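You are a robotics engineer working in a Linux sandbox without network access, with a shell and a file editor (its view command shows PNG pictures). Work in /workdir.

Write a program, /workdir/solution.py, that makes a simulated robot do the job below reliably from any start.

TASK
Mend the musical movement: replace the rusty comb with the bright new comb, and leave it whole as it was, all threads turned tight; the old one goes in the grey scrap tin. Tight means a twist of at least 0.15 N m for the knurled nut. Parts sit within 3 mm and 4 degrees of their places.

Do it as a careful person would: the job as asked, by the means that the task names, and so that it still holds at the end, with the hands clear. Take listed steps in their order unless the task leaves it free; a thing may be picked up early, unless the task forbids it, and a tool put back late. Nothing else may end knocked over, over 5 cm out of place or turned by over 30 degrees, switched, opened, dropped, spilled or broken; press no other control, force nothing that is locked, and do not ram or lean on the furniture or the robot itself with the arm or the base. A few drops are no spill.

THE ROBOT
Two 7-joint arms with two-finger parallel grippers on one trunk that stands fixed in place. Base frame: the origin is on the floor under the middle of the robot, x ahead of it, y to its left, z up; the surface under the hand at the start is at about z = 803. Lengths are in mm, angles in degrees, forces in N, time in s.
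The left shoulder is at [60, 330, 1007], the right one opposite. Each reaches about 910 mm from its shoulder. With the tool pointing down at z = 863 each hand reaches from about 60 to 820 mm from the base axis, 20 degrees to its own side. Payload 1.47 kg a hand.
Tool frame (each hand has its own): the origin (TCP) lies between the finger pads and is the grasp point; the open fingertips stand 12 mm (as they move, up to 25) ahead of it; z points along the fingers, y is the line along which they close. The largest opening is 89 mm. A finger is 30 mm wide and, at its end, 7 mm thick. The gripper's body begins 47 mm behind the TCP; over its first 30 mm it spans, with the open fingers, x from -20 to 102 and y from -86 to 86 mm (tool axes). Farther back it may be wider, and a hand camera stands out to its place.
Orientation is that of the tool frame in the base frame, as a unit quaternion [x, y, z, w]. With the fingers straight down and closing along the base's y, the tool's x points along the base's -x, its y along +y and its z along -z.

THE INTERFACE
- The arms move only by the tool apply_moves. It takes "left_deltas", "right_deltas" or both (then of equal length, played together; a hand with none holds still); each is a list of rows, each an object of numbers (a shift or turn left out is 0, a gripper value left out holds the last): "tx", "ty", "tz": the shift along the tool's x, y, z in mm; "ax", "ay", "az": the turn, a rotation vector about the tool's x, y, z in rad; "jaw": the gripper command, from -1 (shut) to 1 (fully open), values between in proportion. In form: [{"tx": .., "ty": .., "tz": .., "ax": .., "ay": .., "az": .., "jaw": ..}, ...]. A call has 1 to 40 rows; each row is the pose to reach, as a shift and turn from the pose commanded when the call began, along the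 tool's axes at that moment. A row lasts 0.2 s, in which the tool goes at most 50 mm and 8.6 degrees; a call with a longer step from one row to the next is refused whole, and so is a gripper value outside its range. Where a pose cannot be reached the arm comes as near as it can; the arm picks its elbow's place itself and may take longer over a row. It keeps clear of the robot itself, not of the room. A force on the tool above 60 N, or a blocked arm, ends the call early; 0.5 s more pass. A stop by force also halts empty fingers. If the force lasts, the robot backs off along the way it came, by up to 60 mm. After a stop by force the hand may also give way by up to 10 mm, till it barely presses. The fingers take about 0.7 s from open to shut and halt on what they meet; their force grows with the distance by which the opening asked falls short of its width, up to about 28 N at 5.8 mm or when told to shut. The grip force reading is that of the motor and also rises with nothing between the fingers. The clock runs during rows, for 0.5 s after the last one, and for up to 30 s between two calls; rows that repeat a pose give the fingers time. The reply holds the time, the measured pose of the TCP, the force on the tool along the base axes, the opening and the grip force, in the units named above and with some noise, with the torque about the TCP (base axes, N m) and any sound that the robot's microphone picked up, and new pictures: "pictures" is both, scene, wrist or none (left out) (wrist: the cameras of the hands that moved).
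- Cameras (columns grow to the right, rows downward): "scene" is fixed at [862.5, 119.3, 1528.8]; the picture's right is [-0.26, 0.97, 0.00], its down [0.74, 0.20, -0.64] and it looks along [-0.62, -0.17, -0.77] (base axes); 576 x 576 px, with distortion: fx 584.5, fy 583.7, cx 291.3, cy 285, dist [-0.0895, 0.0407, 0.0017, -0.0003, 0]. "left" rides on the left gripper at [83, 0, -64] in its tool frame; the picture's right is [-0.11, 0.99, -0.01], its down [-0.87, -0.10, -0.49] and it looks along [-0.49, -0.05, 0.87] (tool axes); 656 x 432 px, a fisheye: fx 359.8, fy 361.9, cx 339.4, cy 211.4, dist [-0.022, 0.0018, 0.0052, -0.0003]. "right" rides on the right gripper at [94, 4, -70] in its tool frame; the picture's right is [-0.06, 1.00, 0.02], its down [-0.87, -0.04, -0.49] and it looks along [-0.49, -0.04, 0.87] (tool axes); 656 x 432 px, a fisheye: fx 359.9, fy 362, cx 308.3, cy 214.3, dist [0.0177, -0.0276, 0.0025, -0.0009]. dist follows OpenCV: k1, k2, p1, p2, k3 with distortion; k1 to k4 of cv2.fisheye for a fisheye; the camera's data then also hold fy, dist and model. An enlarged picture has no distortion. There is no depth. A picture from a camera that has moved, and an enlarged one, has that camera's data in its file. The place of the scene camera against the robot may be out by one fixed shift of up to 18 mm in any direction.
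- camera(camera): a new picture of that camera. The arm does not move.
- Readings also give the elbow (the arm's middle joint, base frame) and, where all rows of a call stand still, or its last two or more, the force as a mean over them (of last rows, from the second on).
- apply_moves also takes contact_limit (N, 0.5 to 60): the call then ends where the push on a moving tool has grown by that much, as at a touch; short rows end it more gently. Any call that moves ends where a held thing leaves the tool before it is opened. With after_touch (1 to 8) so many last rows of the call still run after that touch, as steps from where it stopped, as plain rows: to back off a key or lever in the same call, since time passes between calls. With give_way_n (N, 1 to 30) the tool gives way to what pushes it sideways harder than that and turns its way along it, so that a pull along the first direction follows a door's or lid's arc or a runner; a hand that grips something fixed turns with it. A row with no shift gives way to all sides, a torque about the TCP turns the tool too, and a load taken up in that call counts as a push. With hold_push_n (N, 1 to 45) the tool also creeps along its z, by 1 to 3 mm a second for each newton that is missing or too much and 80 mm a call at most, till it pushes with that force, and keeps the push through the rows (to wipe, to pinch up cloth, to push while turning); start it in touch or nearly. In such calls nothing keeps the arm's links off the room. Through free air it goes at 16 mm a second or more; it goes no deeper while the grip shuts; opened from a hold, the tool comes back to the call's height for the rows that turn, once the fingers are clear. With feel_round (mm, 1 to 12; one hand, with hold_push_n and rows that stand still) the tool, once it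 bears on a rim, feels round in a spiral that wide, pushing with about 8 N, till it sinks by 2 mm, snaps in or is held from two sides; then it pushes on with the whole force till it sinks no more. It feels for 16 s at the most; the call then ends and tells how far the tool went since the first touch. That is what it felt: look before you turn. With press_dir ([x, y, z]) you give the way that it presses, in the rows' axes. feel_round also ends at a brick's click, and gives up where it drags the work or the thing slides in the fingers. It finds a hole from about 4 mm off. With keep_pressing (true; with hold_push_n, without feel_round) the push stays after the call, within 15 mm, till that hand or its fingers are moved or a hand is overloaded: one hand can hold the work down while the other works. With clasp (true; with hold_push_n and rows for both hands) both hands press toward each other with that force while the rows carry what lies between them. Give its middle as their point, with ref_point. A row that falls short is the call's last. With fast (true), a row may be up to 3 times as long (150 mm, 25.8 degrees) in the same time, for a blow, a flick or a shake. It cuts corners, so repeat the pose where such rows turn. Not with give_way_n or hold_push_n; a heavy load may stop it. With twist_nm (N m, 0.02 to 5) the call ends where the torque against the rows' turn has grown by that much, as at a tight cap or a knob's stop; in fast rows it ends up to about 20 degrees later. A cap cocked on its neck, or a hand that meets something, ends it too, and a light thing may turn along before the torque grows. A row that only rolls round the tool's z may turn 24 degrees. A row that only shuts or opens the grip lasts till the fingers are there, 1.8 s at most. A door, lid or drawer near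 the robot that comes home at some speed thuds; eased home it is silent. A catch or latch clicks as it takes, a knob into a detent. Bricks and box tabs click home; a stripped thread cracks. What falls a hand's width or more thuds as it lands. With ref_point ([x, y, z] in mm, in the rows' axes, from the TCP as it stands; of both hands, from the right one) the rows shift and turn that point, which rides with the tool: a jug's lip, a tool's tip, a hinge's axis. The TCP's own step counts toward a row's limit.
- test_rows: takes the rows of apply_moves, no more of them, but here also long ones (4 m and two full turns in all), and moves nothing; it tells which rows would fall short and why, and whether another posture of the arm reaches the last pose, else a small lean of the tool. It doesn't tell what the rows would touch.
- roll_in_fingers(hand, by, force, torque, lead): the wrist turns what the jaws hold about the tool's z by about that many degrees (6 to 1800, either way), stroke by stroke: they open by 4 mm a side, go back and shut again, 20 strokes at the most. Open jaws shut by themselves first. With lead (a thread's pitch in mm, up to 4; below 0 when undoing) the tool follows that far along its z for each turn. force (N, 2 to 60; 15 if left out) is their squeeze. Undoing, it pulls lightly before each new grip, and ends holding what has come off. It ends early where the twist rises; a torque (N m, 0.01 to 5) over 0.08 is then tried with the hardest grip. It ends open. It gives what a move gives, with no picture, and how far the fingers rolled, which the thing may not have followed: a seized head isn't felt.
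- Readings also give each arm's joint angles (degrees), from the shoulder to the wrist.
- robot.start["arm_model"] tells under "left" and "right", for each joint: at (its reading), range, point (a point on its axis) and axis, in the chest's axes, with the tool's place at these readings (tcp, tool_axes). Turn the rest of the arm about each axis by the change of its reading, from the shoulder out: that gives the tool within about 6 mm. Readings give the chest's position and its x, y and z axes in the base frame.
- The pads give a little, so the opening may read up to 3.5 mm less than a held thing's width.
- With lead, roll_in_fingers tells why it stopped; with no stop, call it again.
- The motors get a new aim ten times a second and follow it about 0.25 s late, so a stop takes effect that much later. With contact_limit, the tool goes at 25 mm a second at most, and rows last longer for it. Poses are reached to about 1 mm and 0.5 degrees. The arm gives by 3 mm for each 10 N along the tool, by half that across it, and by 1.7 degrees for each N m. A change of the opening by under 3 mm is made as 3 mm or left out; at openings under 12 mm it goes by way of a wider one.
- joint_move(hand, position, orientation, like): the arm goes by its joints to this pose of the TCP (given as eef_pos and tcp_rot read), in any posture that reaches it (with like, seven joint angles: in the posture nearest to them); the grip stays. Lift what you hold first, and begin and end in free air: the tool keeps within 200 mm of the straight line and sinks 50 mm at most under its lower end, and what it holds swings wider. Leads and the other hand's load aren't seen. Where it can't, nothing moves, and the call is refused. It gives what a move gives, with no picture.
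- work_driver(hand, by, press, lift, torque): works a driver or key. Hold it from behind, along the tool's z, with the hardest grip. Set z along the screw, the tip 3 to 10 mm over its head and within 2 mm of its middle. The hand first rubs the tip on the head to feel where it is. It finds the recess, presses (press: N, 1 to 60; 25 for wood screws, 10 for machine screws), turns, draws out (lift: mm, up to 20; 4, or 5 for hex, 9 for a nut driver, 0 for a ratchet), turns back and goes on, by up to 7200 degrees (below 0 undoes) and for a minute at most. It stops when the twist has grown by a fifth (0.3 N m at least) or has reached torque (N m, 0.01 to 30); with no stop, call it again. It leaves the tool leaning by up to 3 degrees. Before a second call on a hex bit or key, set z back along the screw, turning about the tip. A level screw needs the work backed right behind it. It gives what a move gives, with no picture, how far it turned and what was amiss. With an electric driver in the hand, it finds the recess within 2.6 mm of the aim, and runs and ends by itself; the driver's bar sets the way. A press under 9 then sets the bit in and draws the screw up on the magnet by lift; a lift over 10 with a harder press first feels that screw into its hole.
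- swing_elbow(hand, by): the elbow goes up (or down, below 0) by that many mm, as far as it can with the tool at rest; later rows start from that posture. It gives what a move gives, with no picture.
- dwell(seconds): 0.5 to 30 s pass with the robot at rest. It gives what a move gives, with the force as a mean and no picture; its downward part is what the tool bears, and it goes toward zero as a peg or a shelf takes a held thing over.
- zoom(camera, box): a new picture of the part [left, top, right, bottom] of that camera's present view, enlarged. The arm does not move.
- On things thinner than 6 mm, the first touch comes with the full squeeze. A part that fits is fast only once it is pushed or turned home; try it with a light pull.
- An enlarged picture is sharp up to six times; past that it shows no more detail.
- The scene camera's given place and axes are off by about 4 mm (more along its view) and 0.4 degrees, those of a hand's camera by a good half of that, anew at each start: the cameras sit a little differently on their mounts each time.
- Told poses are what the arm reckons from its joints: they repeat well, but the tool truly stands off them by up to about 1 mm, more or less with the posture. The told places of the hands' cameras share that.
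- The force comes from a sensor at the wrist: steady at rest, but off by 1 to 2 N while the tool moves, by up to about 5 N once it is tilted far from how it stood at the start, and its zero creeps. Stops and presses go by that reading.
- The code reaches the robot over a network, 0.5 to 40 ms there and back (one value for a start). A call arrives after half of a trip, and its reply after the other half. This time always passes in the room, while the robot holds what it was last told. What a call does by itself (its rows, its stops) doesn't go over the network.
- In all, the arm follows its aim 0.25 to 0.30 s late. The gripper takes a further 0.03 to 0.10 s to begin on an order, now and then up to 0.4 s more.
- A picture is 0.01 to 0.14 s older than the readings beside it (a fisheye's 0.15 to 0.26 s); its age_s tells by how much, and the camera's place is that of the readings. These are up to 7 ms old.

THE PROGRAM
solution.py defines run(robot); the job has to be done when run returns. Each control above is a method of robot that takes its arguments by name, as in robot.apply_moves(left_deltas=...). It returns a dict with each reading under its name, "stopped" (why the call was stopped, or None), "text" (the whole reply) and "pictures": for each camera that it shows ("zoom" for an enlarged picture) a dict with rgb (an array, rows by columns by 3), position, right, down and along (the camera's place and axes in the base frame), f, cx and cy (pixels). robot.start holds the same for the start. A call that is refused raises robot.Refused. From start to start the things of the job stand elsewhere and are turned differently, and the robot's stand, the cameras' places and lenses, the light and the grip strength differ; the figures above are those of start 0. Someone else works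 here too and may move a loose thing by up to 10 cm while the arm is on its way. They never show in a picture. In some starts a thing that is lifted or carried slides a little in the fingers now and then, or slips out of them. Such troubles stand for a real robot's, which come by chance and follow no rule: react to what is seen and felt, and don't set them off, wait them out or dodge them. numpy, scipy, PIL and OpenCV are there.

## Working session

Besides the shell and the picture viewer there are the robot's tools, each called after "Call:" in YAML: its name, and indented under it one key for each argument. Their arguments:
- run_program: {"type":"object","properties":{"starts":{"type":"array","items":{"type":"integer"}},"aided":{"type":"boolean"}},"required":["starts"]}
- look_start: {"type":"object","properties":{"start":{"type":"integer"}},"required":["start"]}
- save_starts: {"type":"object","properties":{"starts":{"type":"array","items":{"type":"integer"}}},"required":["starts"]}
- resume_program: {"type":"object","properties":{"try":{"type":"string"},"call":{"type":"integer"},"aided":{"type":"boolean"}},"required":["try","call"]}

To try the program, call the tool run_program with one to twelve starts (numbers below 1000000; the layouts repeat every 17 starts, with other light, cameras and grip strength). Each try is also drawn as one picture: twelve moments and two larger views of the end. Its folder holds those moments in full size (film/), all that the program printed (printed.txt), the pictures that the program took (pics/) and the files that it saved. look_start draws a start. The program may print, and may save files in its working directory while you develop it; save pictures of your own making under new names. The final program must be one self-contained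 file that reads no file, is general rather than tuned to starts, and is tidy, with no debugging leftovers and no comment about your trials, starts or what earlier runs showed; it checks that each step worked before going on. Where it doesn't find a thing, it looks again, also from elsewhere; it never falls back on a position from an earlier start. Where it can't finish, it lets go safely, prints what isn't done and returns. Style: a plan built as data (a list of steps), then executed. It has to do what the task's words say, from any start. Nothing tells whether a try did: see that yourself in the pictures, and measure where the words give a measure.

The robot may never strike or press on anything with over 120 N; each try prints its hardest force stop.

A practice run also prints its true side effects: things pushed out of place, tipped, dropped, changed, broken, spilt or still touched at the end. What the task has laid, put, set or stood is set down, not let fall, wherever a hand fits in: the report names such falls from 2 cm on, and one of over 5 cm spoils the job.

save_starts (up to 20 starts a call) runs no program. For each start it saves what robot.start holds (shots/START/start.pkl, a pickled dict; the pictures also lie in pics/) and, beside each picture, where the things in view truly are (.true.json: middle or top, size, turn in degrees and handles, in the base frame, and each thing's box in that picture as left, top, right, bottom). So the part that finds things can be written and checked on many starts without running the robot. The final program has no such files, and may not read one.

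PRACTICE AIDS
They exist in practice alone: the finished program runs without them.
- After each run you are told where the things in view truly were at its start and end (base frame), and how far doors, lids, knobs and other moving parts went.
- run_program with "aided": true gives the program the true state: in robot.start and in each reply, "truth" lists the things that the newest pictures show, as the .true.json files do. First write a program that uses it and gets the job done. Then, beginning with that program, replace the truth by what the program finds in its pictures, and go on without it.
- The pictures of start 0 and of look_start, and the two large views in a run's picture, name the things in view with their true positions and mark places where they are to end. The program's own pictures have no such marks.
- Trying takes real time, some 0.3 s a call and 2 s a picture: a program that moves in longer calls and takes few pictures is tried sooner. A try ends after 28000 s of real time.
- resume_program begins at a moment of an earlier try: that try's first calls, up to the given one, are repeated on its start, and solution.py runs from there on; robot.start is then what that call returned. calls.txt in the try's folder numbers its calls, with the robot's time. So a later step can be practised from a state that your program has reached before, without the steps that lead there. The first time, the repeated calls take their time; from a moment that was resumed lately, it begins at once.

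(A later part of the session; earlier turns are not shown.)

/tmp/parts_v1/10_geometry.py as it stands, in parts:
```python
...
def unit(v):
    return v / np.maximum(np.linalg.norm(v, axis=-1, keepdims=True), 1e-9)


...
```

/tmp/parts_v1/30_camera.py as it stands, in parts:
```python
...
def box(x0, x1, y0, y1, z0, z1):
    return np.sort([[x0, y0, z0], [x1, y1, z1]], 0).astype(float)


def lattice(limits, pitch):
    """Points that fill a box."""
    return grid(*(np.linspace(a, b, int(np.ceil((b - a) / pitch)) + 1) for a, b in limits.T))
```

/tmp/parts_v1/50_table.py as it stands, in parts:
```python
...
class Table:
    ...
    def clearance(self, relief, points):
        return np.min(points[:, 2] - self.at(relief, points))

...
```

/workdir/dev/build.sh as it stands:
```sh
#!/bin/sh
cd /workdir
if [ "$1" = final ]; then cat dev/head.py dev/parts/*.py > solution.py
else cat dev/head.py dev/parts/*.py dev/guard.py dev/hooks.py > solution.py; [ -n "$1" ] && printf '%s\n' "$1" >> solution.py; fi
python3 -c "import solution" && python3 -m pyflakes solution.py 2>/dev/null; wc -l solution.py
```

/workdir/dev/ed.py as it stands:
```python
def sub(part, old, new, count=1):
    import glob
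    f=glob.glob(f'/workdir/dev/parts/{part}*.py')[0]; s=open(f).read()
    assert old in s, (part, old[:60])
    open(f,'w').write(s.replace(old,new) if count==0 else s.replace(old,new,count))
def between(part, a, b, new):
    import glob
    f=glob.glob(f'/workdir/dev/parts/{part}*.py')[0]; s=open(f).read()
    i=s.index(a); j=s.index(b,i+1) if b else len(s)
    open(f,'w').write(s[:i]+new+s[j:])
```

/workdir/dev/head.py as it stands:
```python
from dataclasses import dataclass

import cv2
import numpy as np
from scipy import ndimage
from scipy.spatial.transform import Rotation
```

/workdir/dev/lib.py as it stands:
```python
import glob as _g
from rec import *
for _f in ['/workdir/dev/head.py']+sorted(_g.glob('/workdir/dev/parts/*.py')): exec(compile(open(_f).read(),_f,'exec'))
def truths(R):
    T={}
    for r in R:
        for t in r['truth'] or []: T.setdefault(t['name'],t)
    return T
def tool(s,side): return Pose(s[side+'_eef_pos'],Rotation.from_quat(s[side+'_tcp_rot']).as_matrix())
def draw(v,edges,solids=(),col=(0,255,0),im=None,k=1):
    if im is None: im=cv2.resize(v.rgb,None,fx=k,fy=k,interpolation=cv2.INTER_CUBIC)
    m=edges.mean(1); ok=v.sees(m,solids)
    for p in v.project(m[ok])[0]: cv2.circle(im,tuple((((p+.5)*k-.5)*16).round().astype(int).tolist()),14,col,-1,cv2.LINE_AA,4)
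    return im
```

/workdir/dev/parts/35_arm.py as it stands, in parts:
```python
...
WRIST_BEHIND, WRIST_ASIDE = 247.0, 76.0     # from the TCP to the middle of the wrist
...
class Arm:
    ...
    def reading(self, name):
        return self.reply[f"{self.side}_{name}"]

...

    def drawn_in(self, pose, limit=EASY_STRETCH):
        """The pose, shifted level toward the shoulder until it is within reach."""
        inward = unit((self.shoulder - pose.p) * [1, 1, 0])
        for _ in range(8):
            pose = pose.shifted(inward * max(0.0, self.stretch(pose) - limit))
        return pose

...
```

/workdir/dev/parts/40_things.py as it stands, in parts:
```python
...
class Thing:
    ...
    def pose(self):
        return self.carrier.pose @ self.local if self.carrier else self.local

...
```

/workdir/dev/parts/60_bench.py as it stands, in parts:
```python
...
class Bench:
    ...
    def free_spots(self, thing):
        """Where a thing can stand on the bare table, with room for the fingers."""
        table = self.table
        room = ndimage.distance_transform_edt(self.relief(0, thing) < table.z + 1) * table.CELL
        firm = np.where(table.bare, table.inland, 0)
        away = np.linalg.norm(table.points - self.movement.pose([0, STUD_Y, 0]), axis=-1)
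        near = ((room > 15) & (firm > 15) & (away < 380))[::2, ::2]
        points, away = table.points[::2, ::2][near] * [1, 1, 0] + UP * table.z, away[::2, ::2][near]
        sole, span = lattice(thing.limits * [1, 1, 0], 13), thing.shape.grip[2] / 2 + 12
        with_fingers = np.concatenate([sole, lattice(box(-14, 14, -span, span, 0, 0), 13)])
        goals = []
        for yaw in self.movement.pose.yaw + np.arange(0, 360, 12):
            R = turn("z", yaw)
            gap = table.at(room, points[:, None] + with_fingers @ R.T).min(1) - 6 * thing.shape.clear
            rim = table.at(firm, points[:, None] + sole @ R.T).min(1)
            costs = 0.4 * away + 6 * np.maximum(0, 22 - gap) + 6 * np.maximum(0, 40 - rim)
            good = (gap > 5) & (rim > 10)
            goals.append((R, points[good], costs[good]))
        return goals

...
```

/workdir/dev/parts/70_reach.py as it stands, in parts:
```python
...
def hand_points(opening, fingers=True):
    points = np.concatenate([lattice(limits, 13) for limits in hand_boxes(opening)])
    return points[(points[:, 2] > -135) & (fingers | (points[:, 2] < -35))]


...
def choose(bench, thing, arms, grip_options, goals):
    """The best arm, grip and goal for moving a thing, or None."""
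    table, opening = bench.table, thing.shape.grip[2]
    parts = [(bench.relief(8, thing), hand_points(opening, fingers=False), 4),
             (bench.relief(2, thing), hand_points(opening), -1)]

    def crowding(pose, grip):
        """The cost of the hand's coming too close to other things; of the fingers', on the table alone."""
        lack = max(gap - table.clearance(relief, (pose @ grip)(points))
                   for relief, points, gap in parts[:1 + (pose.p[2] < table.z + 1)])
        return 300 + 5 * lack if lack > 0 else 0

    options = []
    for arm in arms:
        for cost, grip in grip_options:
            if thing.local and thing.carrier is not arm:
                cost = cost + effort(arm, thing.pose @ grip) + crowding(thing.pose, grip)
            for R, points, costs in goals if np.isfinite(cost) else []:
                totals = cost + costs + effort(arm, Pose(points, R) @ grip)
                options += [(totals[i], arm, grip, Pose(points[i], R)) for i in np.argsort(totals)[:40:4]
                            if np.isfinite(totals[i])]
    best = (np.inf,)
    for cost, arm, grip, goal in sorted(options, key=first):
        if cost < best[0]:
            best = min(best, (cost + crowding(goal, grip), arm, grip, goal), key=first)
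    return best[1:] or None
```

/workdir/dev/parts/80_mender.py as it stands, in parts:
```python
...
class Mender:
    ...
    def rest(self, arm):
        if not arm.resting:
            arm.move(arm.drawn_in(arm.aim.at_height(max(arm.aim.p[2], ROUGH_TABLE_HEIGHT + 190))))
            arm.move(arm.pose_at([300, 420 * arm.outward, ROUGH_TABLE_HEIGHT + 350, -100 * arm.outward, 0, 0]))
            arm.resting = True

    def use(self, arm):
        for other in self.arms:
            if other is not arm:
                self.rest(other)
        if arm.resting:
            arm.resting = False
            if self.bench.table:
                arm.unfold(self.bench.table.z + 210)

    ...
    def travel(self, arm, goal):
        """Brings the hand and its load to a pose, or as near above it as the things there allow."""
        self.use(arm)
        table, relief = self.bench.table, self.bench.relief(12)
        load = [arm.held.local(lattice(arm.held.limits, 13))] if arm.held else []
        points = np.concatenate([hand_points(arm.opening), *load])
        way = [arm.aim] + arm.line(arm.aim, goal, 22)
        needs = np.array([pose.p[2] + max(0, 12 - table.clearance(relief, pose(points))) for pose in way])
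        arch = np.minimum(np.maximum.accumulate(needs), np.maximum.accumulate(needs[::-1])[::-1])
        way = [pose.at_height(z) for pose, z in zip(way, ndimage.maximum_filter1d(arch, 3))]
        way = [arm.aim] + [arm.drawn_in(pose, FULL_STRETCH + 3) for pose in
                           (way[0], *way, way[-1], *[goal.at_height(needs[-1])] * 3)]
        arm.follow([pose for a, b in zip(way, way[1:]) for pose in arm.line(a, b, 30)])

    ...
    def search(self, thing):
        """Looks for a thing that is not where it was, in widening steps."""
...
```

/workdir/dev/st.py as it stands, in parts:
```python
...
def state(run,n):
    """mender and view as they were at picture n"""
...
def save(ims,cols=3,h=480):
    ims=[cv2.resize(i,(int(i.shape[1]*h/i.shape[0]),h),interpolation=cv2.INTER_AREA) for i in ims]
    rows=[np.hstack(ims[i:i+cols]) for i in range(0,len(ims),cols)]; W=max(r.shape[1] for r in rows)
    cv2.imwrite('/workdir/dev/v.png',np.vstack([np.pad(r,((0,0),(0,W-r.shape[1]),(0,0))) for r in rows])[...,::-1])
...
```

Call:
run_program:
  starts: [126,128,131,133,125,130,134,119,137,141]
  aided: true

```text
start 126: the program ran to its end; ended at 446 s after 227 calls; force stops 0; side effects: none; picture: runs/019_start126/film.png
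truly, at the start (base frame, mm): bright new comb middle [508.0, -32.0, 806.0], turned -118.0 degrees; brass clamp bar middle [643.0, 77.0, 856.0], turned -113.0 degrees; clear dust cover middle [665.0, 67.0, 865.0], turned -113.0 degrees; knurled nut middle [654.0, 102.0, 867.0], turned -180.0 degrees; knurled nut middle [633.0, 52.0, 867.0], turned -113.0 degrees; rusty comb middle [652.0, 73.0, 846.0], turned -113.0 degrees; scrap tin top [587.0, -126.0, 804.0], turned 46.0 degrees; grey scrap tin middle [587.0, -126.0, 811.0], turned 46.0 degrees; musical movement middle [665.0, 67.0, 836.0], turned -113.0 degrees; lighter trigger middle [722.0, -191.0, 831.0], slid to -0.0 (shut 0.0, open 3.0)
truly, at the end (base frame, mm): 
truly, parts that move: lighter trigger slides from 0 (shut) to 3 (open) mm: -0 at the start, -0 to -0 on the way, -0 at the end; music box crank turns from 0 (shut) to 360 (open) degrees: -0 at the start, -0 to -0 on the way, -0 at the end; music box lid turns from 0 (shut) to 100 (open) degrees: -0 at the start, -0 to -0 on the way, -0 at the end; typewriter stop key slides from 0 (shut) to 12 (open) mm: -0 at the start, -0 to -0 on the way, -0 at the end; typewriter comma key slides from 0 (shut) to 12 (open) mm: -0 at the start, -0 to -0 on the way, -0 at the end; typewriter M key slides from 0 (shut) to 12 (open) mm: -0 at the start, -0 to -0 on the way, -0 at the end; typewriter L key slides from 0 (shut) to 12 (open) mm: -0 at the start, -0 to -0 on the way, -0 at the end
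drop: the fingers met something on their way to the clamp bar
Not done: drop; drop; drop; drop

start 128: the program ran to its end; ended at 524 s after 257 calls; force stops 0; side effects: new comb on the floor; movement nut1 on the floor; picture: runs/019_start128/film.png
truly, at the start (base frame, mm): bright new comb middle [327.0, 55.0, 808.0], turned 160.0 degrees; brass clamp bar middle [553.0, 13.0, 855.0], turned -174.0 degrees; clear dust cover middle [556.0, -10.0, 864.0], turned -174.0 degrees; knurled nut middle [579.0, 16.0, 865.0], turned -174.0 degrees; knurled nut middle [527.0, 10.0, 866.0], turned -14.0 degrees; rusty comb middle [554.0, 3.0, 846.0], turned -174.0 degrees; scrap tin top [347.0, -52.0, 806.0], turned 179.0 degrees; lighter trigger middle [383.0, -181.0, 832.0], slid to -0.0 (shut 0.0, open 3.0); long gas lighter middle [351.0, -182.0, 814.0], turned -178.0 degrees; candle snuffer middle [369.0, -256.0, 820.0], turned 177.0 degrees; pillar candle middle [365.0, -352.0, 849.0], turned -158.0 degrees; plant jug middle [551.0, -213.0, 862.0], turned -105.0 degrees; grey scrap tin middle [347.0, -52.0, 812.0], turned 179.0 degrees; musical movement middle [556.0, -10.0, 836.0], turned -174.0 degrees; pillar candle middle [336.0, -447.0, 835.0], turned 158.0 degrees; music box crank middle [606.0, -287.0, 826.0], turned to -0.0 degrees (shut 0.0, open 360.0)
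truly, at the end (base frame, mm): 
truly, parts that move: lighter trigger slides from 0 (shut) to 3 (open) mm: -0 at the start, -0 to -0 on the way, -0 at the end; music box crank turns from 0 (shut) to 360 (open) degrees: -0 at the start, -0 to -0 on the way, -0 at the end; music box lid turns from 0 (shut) to 100 (open) degrees: -0 at the start, -0 to -0 on the way, -0 at the end; typewriter 0 key slides from 0 (shut) to 11 (open) mm: -0 at the start, -0 to -0 on the way, -0 at the end; typewriter P key slides from 0 (shut) to 11 (open) mm: -0 at the start, -0 to -0 on the way, -0 at the end; typewriter O key slides from 0 (shut) to 11 (open) mm: -0 at the start, -0 to -0 on the way, -0 at the end; typewriter stop key slides from 0 (shut) to 11 (open) mm: -0 at the start, -0 to -0 on the way, -0 at the end
The movement is mended.

start 131: the program ran to its end; ended at 487 s after 248 calls; force stops 0; side effects: movement nut1 on the floor; picture: runs/019_start131/film.png
truly, at the start (base frame, mm): bright new comb middle [492.0, -64.0, 797.0], turned -96.0 degrees; brass clamp bar middle [662.0, 114.0, 845.0], turned -116.0 degrees; clear dust cover middle [683.0, 104.0, 854.0], turned -116.0 degrees; knurled nut middle [674.0, 138.0, 857.0], turned -100.0 degrees; knurled nut middle [650.0, 90.0, 856.0], turned 100.0 degrees; rusty comb middle [671.0, 110.0, 836.0], turned -116.0 degrees; scrap tin top [597.0, -114.0, 795.0], turned -131.0 degrees; grey scrap tin middle [597.0, -114.0, 801.0], turned -131.0 degrees; lighter trigger middle [701.0, -137.0, 821.0], slid to -0.0 (shut 0.0, open 3.0); long gas lighter middle [682.0, -162.0, 803.0], turned -127.0 degrees; musical movement middle [683.0, 104.0, 825.0], turned -116.0 degrees
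truly, at the end (base frame, mm): bright new comb middle [616.0, 51.0, 822.0], turned -80.0 degrees; brass clamp bar middle [583.0, 153.0, 795.0], turned 84.0 degrees; clear dust cover middle [729.0, 225.0, 857.0], turned -84.0 degrees; knurled nut middle [724.0, 208.0, 798.0], turned -95.0 degrees; knurled nut middle [485.0, 184.0, 3.0], turned -86.0 degrees; rusty comb middle [564.0, -1.0, 797.0], turned -95.0 degrees; scrap tin top [597.0, -114.0, 795.0], turned -131.0 degrees; musical movement middle [682.0, 104.0, 825.0], turned -116.0 degrees; plant jug middle [850.0, -16.0, 851.0], turned -33.0 degrees; long gas lighter middle [682.0, -162.0, 803.0], turned -127.0 degrees; music box lid middle [1008.0, 66.0, 870.0], turned to -0.0 degrees (shut 0.0, open 100.0); lighter trigger middle [701.0, -137.0, 821.0], slid to -0.0 (shut 0.0, open 3.0); grey scrap tin middle [597.0, -114.0, 801.0], turned -131.0 degrees; walnut music box middle [1011.0, 64.0, 827.0], turned -114.0 degrees; music box crank middle [961.0, -45.0, 815.0], turned to -0.0 degrees (shut 0.0, open 360.0); candle snuffer middle [838.0, -216.0, 809.0], turned -84.0 degrees
truly, parts that move: lighter trigger slides from 0 (shut) to 3 (open) mm: -0 at the start, -0 to -0 on the way, -0 at the end; music box lid turns from 0 (shut) to 100 (open) degrees: -0 at the start, -0 to -0 on the way, -0 at the end; music box crank turns from 0 (shut) to 360 (open) degrees: -0 at the start, -0 to -0 on the way, -0 at the end; typewriter stop key slides from 0 (shut) to 12 (open) mm: -0 at the start, -0 to -0 on the way, -0 at the end; typewriter L key slides from 0 (shut) to 12 (open) mm: -0 at the start, -0 to -0 on the way, -0 at the end; typewriter comma key slides from 0 (shut) to 12 (open) mm: -0 at the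 start, -0 to -0 on the way, -0 at the end
The movement is mended.

start 133: the program ran to its end; ended at 517 s after 262 calls; force stops 0; side effects: movement clamp on the floor; picture: runs/019_start133/film.png
truly, at the start (base frame, mm): bright new comb middle [367.0, 65.0, 803.0], turned 149.0 degrees; brass clamp bar middle [591.0, -31.0, 851.0], turned 164.0 degrees; clear dust cover middle [584.0, -53.0, 859.0], turned 164.0 degrees; knurled nut middle [616.0, -38.0, 862.0], turned -169.0 degrees; knurled nut middle [566.0, -24.0, 861.0], turned -66.0 degrees; rusty comb middle [588.0, -40.0, 841.0], turned 164.0 degrees; scrap tin top [388.0, -46.0, 801.0], turned -180.0 degrees; lighter trigger middle [384.0, -215.0, 828.0], slid to -0.0 (shut 0.0, open 3.0); long gas lighter middle [353.0, -209.0, 809.0], turned 168.0 degrees; grey scrap tin middle [388.0, -46.0, 807.0], turned -180.0 degrees; candle snuffer middle [388.0, -306.0, 814.0], turned 177.0 degrees; plant jug middle [591.0, -226.0, 858.0], turned -68.0 degrees; pillar candle middle [412.0, -407.0, 847.0], turned 145.0 degrees; musical movement middle [584.0, -53.0, 831.0], turned 164.0 degrees; music box crank middle [603.0, -278.0, 822.0], turned to -0.0 degrees (shut 0.0, open 360.0); pillar candle middle [297.0, -511.0, 831.0], turned 156.0 degrees
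truly, at the end (base frame, mm): 
truly, parts that move: lighter trigger slides from 0 (shut) to 3 (open) mm: -0 at the start, -0 to -0 on the way, -0 at the end; music box crank turns from 0 (shut) to 360 (open) degrees: -0 at the start, -0 to -0 on the way, -0 at the end; music box lid turns from 0 (shut) to 100 (open) degrees: -0 at the start, -0 to -0 on the way, -0 at the end; typewriter stop key slides from 0 (shut) to 12 (open) mm: -0 at the start, -0 to -0 on the way, -0 at the end; typewriter P key slides from 0 (shut) to 12 (open) mm: -0 at the start, -0 to -0 on the way, -0 at the end; typewriter L key slides from 0 (shut) to 12 (open) mm: -0 at the start, -0 to -0 on the way, -0 at the end; typewriter comma key slides from 0 (shut) to 12 (open) mm: -0 at the start, -0 to -0 on the way, -0 at the end; typewriter 0 key slides from 0 (shut) to 12 (open) mm: -0 at the start, -0 to -0 on the way, -0 at the end
The movement is mended.

start 125: the program ran to its end; ended at 476 s after 238 calls; force stops 0; side effects: none; picture: runs/019_start125/film.png
truly, at the start (base frame, mm): bright new comb middle [373.0, 141.0, 803.0], turned -92.0 degrees; brass clamp bar middle [571.0, 115.0, 853.0], turned -158.0 degrees; clear dust cover middle [580.0, 92.0, 861.0], turned -158.0 degrees; knurled nut middle [596.0, 125.0, 865.0], turned -167.0 degrees; knurled nut middle [545.0, 105.0, 864.0], turned 68.0 degrees; rusty comb middle [574.0, 105.0, 843.0], turned -158.0 degrees; scrap tin top [385.0, 13.0, 801.0], turned 175.0 degrees; lighter trigger middle [437.0, -72.0, 827.0], slid to -0.0 (shut 0.0, open 3.0); long gas lighter middle [406.0, -79.0, 809.0], turned -168.0 degrees; grey scrap tin middle [385.0, 13.0, 808.0], turned 175.0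 degrees; plant jug middle [605.0, -67.0, 857.0], turned -99.0 degrees; musical movement middle [580.0, 92.0, 832.0], turned -158.0 degrees; candle snuffer middle [475.0, -221.0, 816.0], turned -158.0 degrees; pillar candle middle [530.0, -296.0, 851.0], turned -155.0 degrees; music box crank middle [679.0, -208.0, 821.0], turned to -0.0 degrees (shut 0.0, open 360.0); music box lid middle [756.0, -120.0, 874.0], turned to -0.0 degrees (shut 0.0, open 100.0)
truly, at the end (base frame, mm): 
truly, parts that move: lighter trigger slides from 0 (shut) to 3 (open) mm: -0 at the start, -0 to -0 on the way, -0 at the end; music box crank turns from 0 (shut) to 360 (open) degrees: -0 at the start, -0 to -0 on the way, -0 at the end; music box lid turns from 0 (shut) to 100 (open) degrees: -0 at the start, -0 to -0 on the way, -0 at the end; typewriter space bar slides from 0 (shut) to 10 (open) mm: -0 at the start, -0 to -0 on the way, -0 at the end
drop: the left arm was stopped: the arm fell short
let go: the left arm was stopped: the arm fell short
Not done: drop

start 130: the program ran to its end; ended at 514 s after 251 calls; force stops 0; side effects: movement clamp on the floor; movement nut0 on the floor; movement nut1 on the floor; picture: runs/019_start130/film.png
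truly, at the start (base frame, mm): bright new comb middle [384.0, 65.0, 800.0], turned -129.0 degrees; brass clamp bar middle [566.0, -21.0, 849.0], turned -167.0 degrees; clear dust cover middle [571.0, -44.0, 857.0], turned -167.0 degrees; knurled nut middle [591.0, -15.0, 860.0], turned 79.0 degrees; knurled nut middle [540.0, -27.0, 860.0], turned -21.0 degrees; rusty comb middle [568.0, -30.0, 839.0], turned -167.0 degrees; scrap tin top [371.0, -43.0, 799.0], turned 163.0 degrees; lighter trigger middle [390.0, -149.0, 825.0], slid to -0.0 (shut 0.0, open 3.0); long gas lighter middle [359.0, -143.0, 807.0], turned 169.0 degrees; grey scrap tin middle [371.0, -43.0, 805.0], turned 163.0 degrees; plant jug middle [575.0, -209.0, 855.0], turned -106.0 degrees; candle snuffer middle [378.0, -333.0, 813.0], turned -157.0 degrees; musical movement middle [571.0, -44.0, 829.0], turned -167.0 degrees; pillar candle middle [395.0, -433.0, 842.0], turned 151.0 degrees
truly, at the end (base frame, mm): bright new comb middle [496.0, 54.0, 800.0], turned -161.0 degrees; brass clamp bar middle [439.0, 228.0, 1.0], turned -82.0 degrees; clear dust cover middle [806.0, -92.0, 835.0], turned -81.0 degrees; knurled nut middle [540.0, 240.0, 6.0], turned 5.0 degrees; knurled nut middle [454.0, 376.0, 10.0], turned -15.0 degrees; rusty comb middle [482.0, -45.0, 824.0], turned -179.0 degrees; scrap tin top [366.0, -42.0, 799.0], turned 165.0 degrees; musical movement middle [571.0, -45.0, 829.0], turned -167.0 degrees; plant jug middle [574.0, -210.0, 855.0], turned -107.0 degrees; long gas lighter middle [359.0, -143.0, 807.0], turned 169.0 degrees; lighter trigger middle [390.0, -149.0, 825.0], slid to -0.0 (shut 0.0, open 3.0); grey scrap tin middle [366.0, -42.0, 805.0], turned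 165.0 degrees; music box crank middle [627.0, -344.0, 820.0], turned to -0.0 degrees (shut 0.0, open 360.0); music box lid middle [748.0, -326.0, 875.0], turned to -0.0 degrees (shut 0.0, open 100.0); walnut music box middle [748.0, -329.0, 831.0], turned -173.0 degrees; candle snuffer middle [378.0, -333.0, 813.0], turned -157.0 degrees
truly, parts that move: lighter trigger slides from 0 (shut) to 3 (open) mm: -0 at the start, -0 to -0 on the way, -0 at the end; music box crank turns from 0 (shut) to 360 (open) degrees: -0 at the start, -0 to -0 on the way, -0 at the end; music box lid turns from 0 (shut) to 100 (open) degrees: -0 at the start, -0 to -0 on the way, -0 at the end; typewriter carriage slides from 0 (shut) to 145 (open) mm: 0 at the start, 0 to 0 on the way, 0 at the end; typewriter 0 key slides from 0 (shut) to 12 (open) mm: -0 at the start, -0 to -0 on the way, -0 at the end; typewriter P key slides from 0 (shut) to 12 (open) mm: -0 at the start, -0 to -0 on the way, -0 at the end
The movement is mended.

start 134: the program ran to its end; ended at 563 s after 288 calls; force stops 0; side effects: none; picture: runs/019_start134/film.png
truly, at the start (base frame, mm): bright new comb middle [378.0, 29.0, 810.0], turned -30.0 degrees; brass clamp bar middle [598.0, -38.0, 857.0], turned -176.0 degrees; clear dust cover middle [600.0, -61.0, 865.0], turned -176.0 degrees; knurled nut middle [624.0, -36.0, 867.0], turned -176.0 degrees; knurled nut middle [572.0, -40.0, 867.0], turned -176.0 degrees; rusty comb middle [599.0, -48.0, 848.0], turned -176.0 degrees; scrap tin top [392.0, -99.0, 808.0], turned 174.0 degrees; lighter trigger middle [418.0, -237.0, 834.0], slid to -0.0 (shut 0.0, open 3.0); plant jug middle [597.0, -268.0, 864.0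], turned -58.0 degrees; long gas lighter middle [387.0, -239.0, 816.0], turned -177.0 degrees; grey scrap tin middle [392.0, -99.0, 815.0], turned 174.0 degrees; candle snuffer middle [405.0, -337.0, 823.0], turned 159.0 degrees; musical movement middle [600.0, -61.0, 837.0], turned -176.0 degrees; music box crank middle [647.0, -364.0, 829.0], turned to -0.0 degrees (shut 0.0, open 360.0); pillar candle middle [485.0, -484.0, 851.0], turned 110.0 degrees; music box lid middle [770.0, -364.0, 885.0], turned to -0.0 degrees (shut 0.0, open 100.0)
truly, at the end (base frame, mm): bright new comb middle [548.0, 54.0, 824.0], turned 140.0 degrees; brass clamp bar middle [575.0, 61.0, 808.0], turned 131.0 degrees; clear dust cover middle [715.0, -253.0, 843.0], turned 179.0 degrees; knurled nut middle [633.0, -56.0, 836.0], turned -69.0 degrees; knurled nut middle [552.0, 9.0, 811.0], turned -149.0 degrees; rusty comb middle [581.0, -63.0, 844.0], turned 178.0 degrees; scrap tin top [392.0, -99.0, 808.0], turned 174.0 degrees; musical movement middle [598.0, -62.0, 837.0], turned -175.0 degrees; plant jug middle [597.0, -268.0, 864.0], turned -58.0 degrees; grey scrap tin middle [392.0, -99.0, 815.0], turned 174.0 degrees; long gas lighter middle [387.0, -239.0, 816.0], turned -177.0 degrees; lighter trigger middle [418.0, -237.0, 834.0], slid to -0.0 (shut 0.0, open 3.0); music box crank middle [647.0, -366.0, 829.0], turned to 0.0 degrees (shut 0.0, open 360.0); music box lid middle [770.0, -365.0, 885.0], turned to -0.0 degrees (shut 0.0, open 100.0); walnut music box middle [770.0, -368.0, 841.0], turned 179.0 degrees; candle snuffer middle [405.0, -337.0, 823.0], turned 159.0 degrees
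truly, parts that move: lighter trigger slides from 0 (shut) to 3 (open) mm: -0 at the start, -0 to -0 on the way, -0 at the end; music box crank turns from 0 (shut) to 360 (open) degrees: -0 at the start, -0 to -0 on the way, 0 at the end; music box lid turns from 0 (shut) to 100 (open) degrees: -0 at the start, -0 to -0 on the way, -0 at the end; typewriter stop key slides from 0 (shut) to 12 (open) mm: -0 at the start, -0 to -0 on the way, -0 at the end; typewriter comma key slides from 0 (shut) to 12 (open) mm: -0 at the start, -0 to -0 on the way, -0 at the end; typewriter space bar slides from 0 (shut) to 10 (open) mm: -0 at the start, -0 to -0 on the way, -0 at the end; typewriter X key slides from 0 (shut) to 12 (open) mm: -0 at the start, -0 to -0 on the way, -0 at the end; typewriter C key slides from 0 (shut) to 12 (open) mm: -0 at the start, -0 to -0 on the way, -0 at the end
The movement is mended.

start 119: the program ran to its end; ended at 548 s after 266 calls; force stops 0; side effects: movement nut1 was dropped, not set down; picture: runs/019_start119/film.png
truly, at the start (base frame, mm): bright new comb middle [331.0, -24.0, 808.0], turned -134.0 degrees; brass clamp bar middle [527.0, 48.0, 857.0], turned -136.0 degrees; clear dust cover middle [543.0, 31.0, 865.0], turned -136.0 degrees; knurled nut middle [546.0, 66.0, 867.0], turned -136.0 degrees; knurled nut middle [508.0, 29.0, 867.0], turned -136.0 degrees; rusty comb middle [534.0, 41.0, 847.0], turned -136.0 degrees; scrap tin top [407.0, -115.0, 807.0], turned -156.0 degrees; musical movement middle [543.0, 31.0, 837.0], turned -136.0 degrees; grey scrap tin middle [407.0, -115.0, 814.0], turned -156.0 degrees; lighter trigger middle [528.0, -201.0, 833.0], slid to -0.0 (shut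 0.0, open 3.0); long gas lighter middle [507.0, -224.0, 815.0], turned -132.0 degrees; candle snuffer middle [593.0, -287.0, 821.0], turned -123.0 degrees
truly, at the end (base frame, mm): bright new comb middle [457.0, 54.0, 826.0], turned -115.0 degrees; brass clamp bar middle [493.0, 99.0, 806.0], turned -136.0 degrees; clear dust cover middle [613.0, 110.0, 872.0], turned -94.0 degrees; knurled nut middle [432.0, 133.0, 809.0], turned -51.0 degrees; knurled nut middle [437.0, 60.0, 809.0], turned -118.0 degrees; rusty comb middle [538.0, 28.0, 845.0], turned -136.0 degrees; scrap tin top [407.0, -115.0, 807.0], turned -156.0 degrees; musical movement middle [541.0, 30.0, 837.0], turned -136.0 degrees; plant jug middle [719.0, -94.0, 863.0], turned -83.0 degrees; music box crank middle [783.0, -21.0, 827.0], turned to -0.0 degrees (shut 0.0, open 360.0); long gas lighter middle [507.0, -224.0, 815.0], turned -132.0 degrees; grey scrap tin middle [407.0, -115.0, 814.0], turned -156.0 degrees; lighter trigger middle [528.0, -201.0, 833.0], slid to -0.0 (shut 0.0, open 3.0); music box lid middle [900.0, -49.0, 881.0], turned to -0.0 degrees (shut 0.0, open 100.0); walnut music box middle [899.0, -52.0, 839.0], turned 165.0 degrees; candle snuffer middle [593.0, -287.0, 821.0], turned -123.0 degrees
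truly, parts that move: lighter trigger slides from 0 (shut) to 3 (open) mm: -0 at the start, -0 to -0 on the way, -0 at the end; music box crank turns from 0 (shut) to 360 (open) degrees: -0 at the start, -0 to -0 on the way, -0 at the end; music box lid turns from 0 (shut) to 100 (open) degrees: -0 at the start, -0 to -0 on the way, -0 at the end; typewriter stop key slides from 0 (shut) to 12 (open) mm: -0 at the start, -0 to -0 on the way, -0 at the end
The movement is mended.

start 137: the program ran to its end; ended at 552 s after 276 calls; force stops 0; side effects: movement clamp was dropped, not set down; picture: runs/019_start137/film.png
truly, at the start (base frame, mm): bright new comb middle [590.0, -138.0, 806.0], turned 130.0 degrees; brass clamp bar middle [597.0, 102.0, 856.0], turned -78.0 degrees; clear dust cover middle [621.0, 107.0, 865.0], turned -78.0 degrees; knurled nut middle [591.0, 129.0, 867.0], turned -78.0 degrees; knurled nut middle [603.0, 75.0, 868.0], turned -1.0 degrees; rusty comb middle [607.0, 104.0, 846.0], turned -78.0 degrees; scrap tin top [683.0, -64.0, 804.0], turned -80.0 degrees; musical movement middle [621.0, 107.0, 836.0], turned -78.0 degrees
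truly, at the end (base frame, mm): 
truly, parts that move: music box lid turns from 0 (shut) to 100 (open) degrees: -0 at the start, -0 to -0 on the way, -0 at the end; lighter trigger slides from 0 (shut) to 3 (open) mm: -0 at the start, -0 to -0 on the way, -0 at the end; music box crank turns from 0 (shut) to 360 (open) degrees: -0 at the start, -0 to -0 on the way, -0 at the end; typewriter P key slides from 0 (shut) to 11 (open) mm: -0 at the start, -0 to -0 on the way, -0 at the end; typewriter stop key slides from 0 (shut) to 11 (open) mm: -0 at the start, -0 to -0 on the way, -0 at the end
The movement is mended.

start 141: the program ran to its end; ended at 451 s after 223 calls; force stops 0; side effects: movement nut1 on the floor; picture: runs/019_start141/film.png
truly, at the start (base frame, mm): bright new comb middle [559.0, 122.0, 812.0], turned -136.0 degrees; brass clamp bar middle [596.0, 23.0, 862.0], turned -135.0 degrees; clear dust cover middle [614.0, 6.0, 870.0], turned -135.0 degrees; knurled nut middle [615.0, 43.0, 872.0], turned -135.0 degrees; knurled nut middle [577.0, 4.0, 873.0], turned 69.0 degrees; rusty comb middle [604.0, 16.0, 852.0], turned -135.0 degrees; scrap tin top [469.0, -141.0, 810.0], turned 133.0 degrees; grey scrap tin middle [469.0, -141.0, 817.0], turned 133.0 degrees; lighter trigger middle [575.0, -235.0, 837.0], slid to -0.0 (shut 0.0, open 3.0); long gas lighter middle [554.0, -259.0, 818.0], turned -131.0 degrees; musical movement middle [614.0, 6.0, 841.0], turned -135.0 degrees
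truly, at the end (base frame, mm): bright new comb middle [559.0, 122.0, 812.0], turned -136.0 degrees; brass clamp bar middle [595.0, 23.0, 862.0], turned -134.0 degrees; clear dust cover middle [744.0, 125.0, 848.0], turned -51.0 degrees; knurled nut middle [601.0, 33.0, 872.0], turned -22.0 degrees; knurled nut middle [3861.0, 3679.0, 18.0], turned -136.0 degrees; rusty comb middle [602.0, 16.0, 852.0], turned -134.0 degrees; scrap tin top [469.0, -141.0, 810.0], turned 133.0 degrees
truly, parts that move: lighter trigger slides from 0 (shut) to 3 (open) mm: -0 at the start, -0 to -0 on the way, -0 at the end; music box lid turns from 0 (shut) to 100 (open) degrees: -0 at the start, -0 to -0 on the way, -0 at the end; music box crank turns from 0 (shut) to 360 (open) degrees: -0 at the start, -0 to -0 on the way, -0 at the end; typewriter stop key slides from 0 (shut) to 11 (open) mm: -0 at the start, -0 to -0 on the way, -0 at the end; typewriter comma key slides from 0 (shut) to 11 (open) mm: -0 at the start, -0 to -0 on the way, -0 at the end; typewriter L key slides from 0 (shut) to 11 (open) mm: -0 at the start, -0 to -0 on the way, -0 at the end; typewriter M key slides from 0 (shut) to 11 (open) mm: -0 at the start, -0 to -0 on the way, -0 at the end
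drop: the fingers met something on their way to the clamp bar
Not done: drop; drop; drop; drop
```

```bash
cd /workdir; for f in runs/019*/log.txt; do echo ${f:14:3}; grep -E "DROP|TROUBLE" $f | python3 -c "
import sys,re
for l in sys.stdin:
    l=l.replace('knurled nut','').replace('bright new comb','N').replace('rusty comb\'','R\'').replace('brass clamp bar','').replace('clear dust cover','').replace('.0','').replace('DROP ','').replace('at local','').replace(\"'\",'').replace(',','').replace('.','')
    print('  ',re.sub(' +',' ',l).strip())"; done
```

```text
119
   108 first nut [ 59 -73 59] [( [-27 -23 62] 0) ( [54 -92 4] 180)]
   183 second nut [ 5 -51 79] [( [8 -149 4] 180) ( [54 -91 4] 180)]
   204 clamp bar [ -27 -107 16] [( [-13 -83 1] 0)]
   225 rusty comb [ 39 -18 79] [(N [189 -108 3] 0) (R [3 -1 40] 121)]
   244 new comb [ 19 -33 79] [(N [44 -76 21] 12) (R [3 -1 40] 121)]
   266 cover [-59 -6 80] [( [-107 -7 67] 24)]
125
   120 first nut [ 60 -88 52] [( [-27 -25 66] 0) ( [89 -90 5] 180)]
   179 second nut [ -2 -38 82] [( [-51 -47 32] 90) ( [87 -90 5] 180)]
   197 clamp bar [ -22 -104 34] [( [-15 -83 2] 0)]
   215 rusty comb [ 51 -17 82] [(N [171 -124 4] 0) (R [130 -14 26] 0)]
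   235 new comb [ 54 -56 82] []
   237 TROUBLE the left arm was stopped: the arm fell short
   238 TROUBLE the left arm was stopped: the arm fell short
126
   137 first nut [ 90 -52 54] []
   220 second nut [ 4 -34 82] []
   225 TROUBLE the fingers met something on their way to the clamp bar
128
   104 first nut [ 7 -29 82] [( [-26 -22 61] 0) ( [8 -24 61] 0)]
   174 second nut [ 18 -77 39] []
   194 clamp bar [ 44 -53 79] []
   215 rusty comb [ 76 -12 79] []
   236 new comb [ 19 -30 79] []
   257 cover [-41 5 79] []
130
   106 first nut [ 55 -89 36] [( [-26 -24 64] 0) ( [50 -83 5] 0)]
   169 second nut [ -3 -55 79] [( [-34 -284 -790] 90) ( [50 -84 5] 0)]
   190 clamp bar [-12 -65 78] [( [68 -294 -795] 176)]
   211 rusty comb [ 95 -42 80] [(N [158 -148 4] 0) (R [83 -18 29] 13)]
   233 new comb [ 16 -37 79] [(N [52 -113 4] 180) (R [87 -19 28] 13)]
   251 cover [-34 21 140] [( [-218 99 39] 150)]
131
   114 first nut [-53 -37 83] [( [-27 -24 63] 0) ( [15 -213 -791] 90)]
   174 second nut [-110 -40 52] [( [-115 -36 4] 0) ( [16 -212 -791] 90)]
   192 clamp bar [ 43 -40 80] [( [1 -111 1] 0)]
   210 rusty comb [ 96 -11 80] [(N [236 -97 3] 0) (R [127 -40 15] 17)]
   229 new comb [ 40 -38 80] [(N [78 -37 28] 13) (R [147 -60 3] 0)]
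   248 cover [-39 8 80] [( [-128 -12 63] 19)]
133
   116 first nut [ 48 -57 76] [( [-26 -24 63] 0) ( [42 -77 5] 0)]
   181 second nut [ 33 -42 79] [( [18 -140 5] 180) ( [42 -77 5] 0)]
   202 clamp bar [ -5 -66 78] []
   220 rusty comb [58 -6 79] []
   241 new comb [ 40 -30 79] []
   262 cover [-60 19 79] []
134
   125 first nut [ 59 -90 28] [( [-25 -24 61] 0) ( [43 -72 5] 0)]
   213 second nut [-52 29 67] [( [-37 -5 47] 16) ( [42 -72 5] 0)]
   232 clamp bar [ 49 -39 78] [( [26 -105 2] 180)]
   250 rusty comb [ 56 -14 78] [(N [213 -109 4] 0) (R [18 -1 38] 34)]
   270 new comb [ 11 -27 78] [(N [42 -120 18] 90) (R [18 -1 38] 35)]
   288 cover [-60 13 78] [( [-100 200 37] 150)]
137
   112 first nut [ 4 -44 85] []
   198 second nut [-58 -99 29] []
   216 clamp bar [ 17 -82 47] []
   237 rusty comb [ 60 -11 81] []
   255 new comb [ 11 -27 81] []
   276 cover [-40 -3 81] []
141
   126 first nut [ 51 -39 81] [( [-27 -23 64] 0) ( [-4896 -274 -790] 90)]
   213 second nut [ 8 -40 81] [( [-11 -29 64] 0) ( [-4894 -309 -790] 90)]
   221 TROUBLE the fingers met something on their way to the clamp bar
```

```bash
cd /workdir; tail -8 runs/019_start125/moves.txt | cut -c1-260; cd dev; python3 - <<'E'
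import re,glob,numpy as np
for f in sorted(glob.glob('../runs/019*/moves.txt')):
    o=f[8:20]
    for h in ('left','right'):
        J=np.array([eval(re.search(r'J (\[.*?\])',l).group(1)) for l in open(f) if f' {h} t' in l])
        o+=f' | {h[0]} J1 {J[:,0].min():.0f}..{J[:,0].max():.0f} J3 {J[:,2].min():.0f}..{J[:,2].max():.0f}'
    print(o)
from st import *
ims=[]
for run,n in (('119',244),('125',179),('134',213),('130',211),('131',248),('134',288)):
    fs=[int(f[-7:-4]) for f in sorted(glob.glob(f'../runs/019_start{run}/rec/*.pkl')) if int(f[-7:-4])<=n][-4:]
    ims+=[state('019_start'+run,k)[2].rgb for k in fs]
save(ims,8,215)
E
```

```text
230 left t 462.2 real 615 rows 19 {} p [497.2, 100.4, 955.5] F [0.6, 0.2, -0.5] M [-0.04, 0.1, 0.03] open 88.8 J [-11.1, 6.7, 40.5, 112.7, -5.1, 62.2, -83.0]  
232 left t 467.0 real 618 rows 20 {} p [423.5, 162.5, 922.7] F [0.9, -0.2, 0.1] M [0.01, 0.1, 0.0] open 88.8 J [72.1, -22.7, -34.2, 173.5, 37.2, -33.7, -33.1]  
234 left t 471.9 real 623 rows 20 {} p [516.6, 146.1, 955.5] F [0.5, -0.1, -0.3] M [0.01, 0.09, 0.04] open 88.8 J [174.1, -46.2, -123.6, 70.0, 142.6, -82.0, -68.5]  
# drop
236 left t 473.2 real 625 rows 1 {} p [516.6, 146.1, 955.6] F [0.5, 0.0, -0.2] M [0.0, 0.09, 0.03] open 37.5 J [174.1, -46.2, -123.6, 70.0, 142.6, -82.0, -68.5]  
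237 left t 475.0 real 626 rows 18 {} p [587.9, 160.2, 941.3] F [0.4, 0.2, -0.3] M [-0.02, 0.07, 0.03] open 37.5 J [175.5, -67.7, -97.6, 49.7, 109.8, -94.7, -93.5]  
# let go
238 left t 475.8 real 626 rows 4 {} p [587.1, 161.6, 949.9] F [0.3, -0.2, -0.3] M [0.02, 0.06, 0.03] open 37.5 J [174.9, -66.9, -97.0, 50.2, 110.0, -95.0, -93.3]  
019_start119 | l J1 -10..83 J3 -48..45 | r J1 -2..96 J3 -60..37
019_start125 | l J1 -19..176 J3 -124..51 | r J1 -24..38 J3 -13..35
019_start126 | l J1 -52..91 J3 -50..50 | r J1 -6..57 J3 -20..16
019_start128 | l J1 -14..90 J3 -53..50 | r J1 -19..61 J3 -24..32
019_start130 | l J1 11..64 J3 -26..18 | r J1 -25..75 J3 -43..42
019_start131 | l J1 -19..57 J3 -51..48 | r J1 -27..33 J3 -12..37
019_start133 | l J1 11..64 J3 -28..11 | r J1 -9..61 J3 -24..46
019_start134 | l J1 1..48 J3 -22..9 | r J1 -16..110 J3 -82..37
019_start137 | l J1 -4..66 J3 -44..18 | r J1 -33..62 J3 -24..39
019_start141 | l J1 -3..56 J3 -40..22 | r J1 -8..56 J3 -20..22
```

View /workdir/dev/v.png

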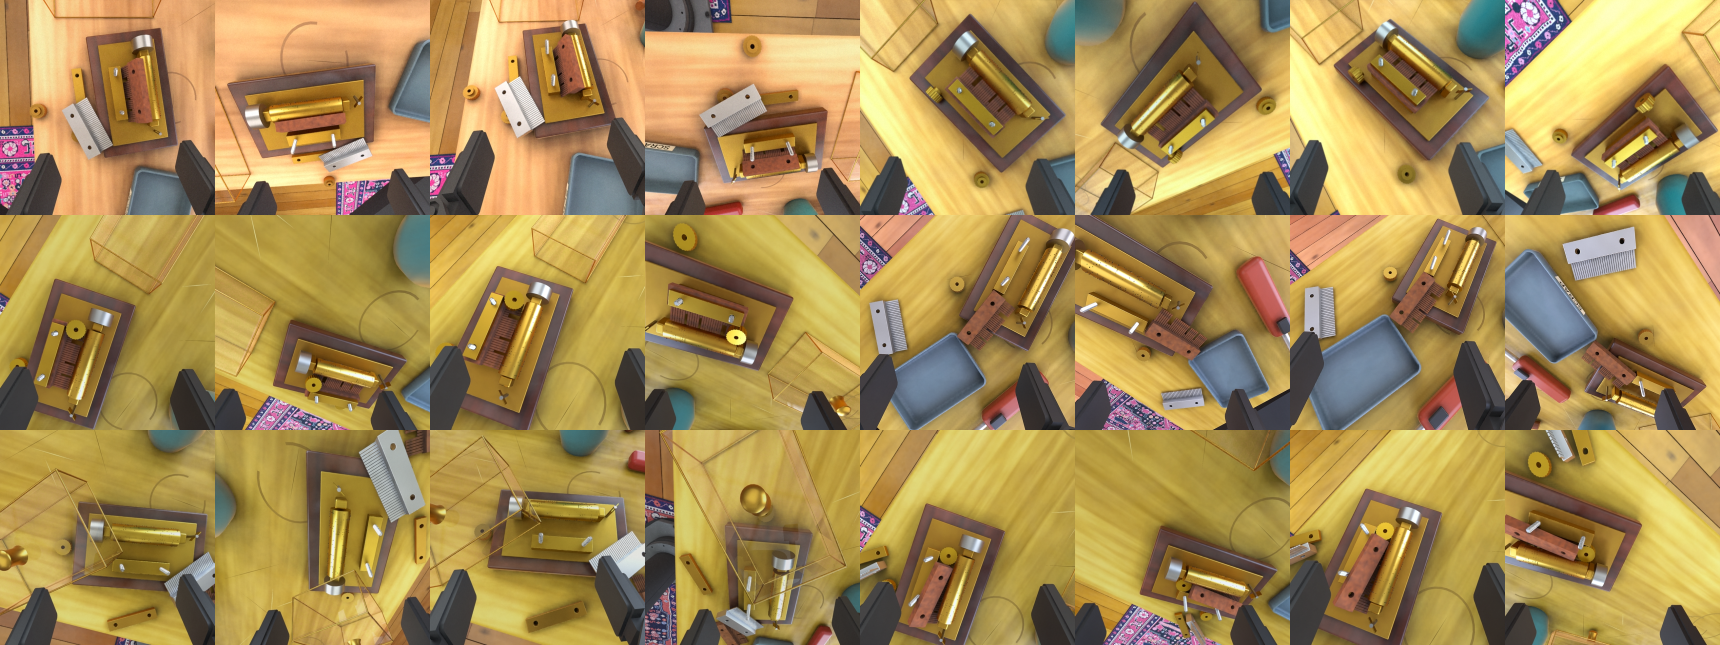

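```bash
cd /workdir/dev; python3 - <<'E'
from ed import *
sub('35','''    def drawn_in(self''','''    def wrist_points(self, pose):
        """The underside of the wrist at a tool pose."""
        axis = pose.R[:, 2]
        behind = pose.p - WRIST_BEHIND * axis
        aside = unit(np.cross(axis, np.cross(self.shoulder - behind, axis)))
        return behind + WRIST_ASIDE * aside + lattice(box(-55, 55, -55, 55, -50, -50), 22)

    def tangled(self):
        """Whether the arm has wound itself toward the limits of its joints."""
        return max(np.abs(self.reading("joint angles"))[[0, 2, 4]]) > 125

    def drawn_in(self''')
sub('70','''    def crowding(pose, grip):
        """The cost of the hand's coming too close to other things; of the fingers', on the table alone."""
        lack = max(gap - table.clearance(relief, (pose @ grip)(points))
                   for relief, points, gap in parts[:1 + (pose.p[2] < table.z + 1)])
        return''','''    def crowding(arm, pose, grip):
        """The cost of the hand's coming too close to other things; of the fingers', on the table alone."""
        tool = pose @ grip
        lack = 4 - table.clearance(wide, np.concatenate([tool(body), arm.wrist_points(tool)]))
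        if pose.p[2] < table.z + 1:
            lack = max(lack, -1 - table.clearance(close, tool(hand)))
        return''')
sub('70','''    parts = [(bench.relief(8, thing), hand_points(opening, fingers=False), 4),
             (bench.relief(2, thing), hand_points(opening), -1)]
''','''    wide, body = bench.relief(8, thing), hand_points(opening, fingers=False)
    close, hand = bench.relief(2, thing), hand_points(opening)
''')
sub('70','crowding(thing.pose, grip)','crowding(arm, thing.pose, grip)')
sub('70','crowding(goal, grip)','crowding(arm, goal, grip)')
sub('80','''        needs = np.array([pose.p[2] + max(0, 12 - table.clearance(relief, pose(points))) for pose in way])
''','''        gaps = [table.clearance(relief, np.concatenate([pose(points), arm.wrist_points(pose)])) for pose in way]
        needs = np.array([pose.p[2] + max(0, 12 - gap) for pose, gap in zip(way, gaps)])
''')
sub('80','''            if other is not arm:
                self.rest(other)''','''            if other is not arm or arm.tangled():
                self.rest(other)''')
sub('60','6 * np.maximum(0, 40 - rim)','np.interp(rim, [0, 40, 110], [350, 100, 0])')
E
./build.sh 'CALLS, SECS = 900, 2400'
cat > sumry.py <<'E'
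import sys,glob,re
for f in sorted(glob.glob(f'/workdir/runs/{sys.argv[1]}*/log.txt')):
    L=open(f).read().splitlines(); s=f.split('/')[3]
    low=[l.split()[-6] for l in L if ' lower ' in l]; tw=[l.split()[-1][:4] for l in L if ' twist ' in l]
    print(s,'L',int(s.split('start')[1])%17,'lower',' '.join(low),'tw',tw,'unseen',sum(' False ' in l for l in L),L[-1].split('END')[-1] if 'END' in L[-1] else 'NO END')
    for l in [l for l in L if 'TROUBLE' in l][:6]: print('     ',l)
E
```

```text
1487 solution.py
```

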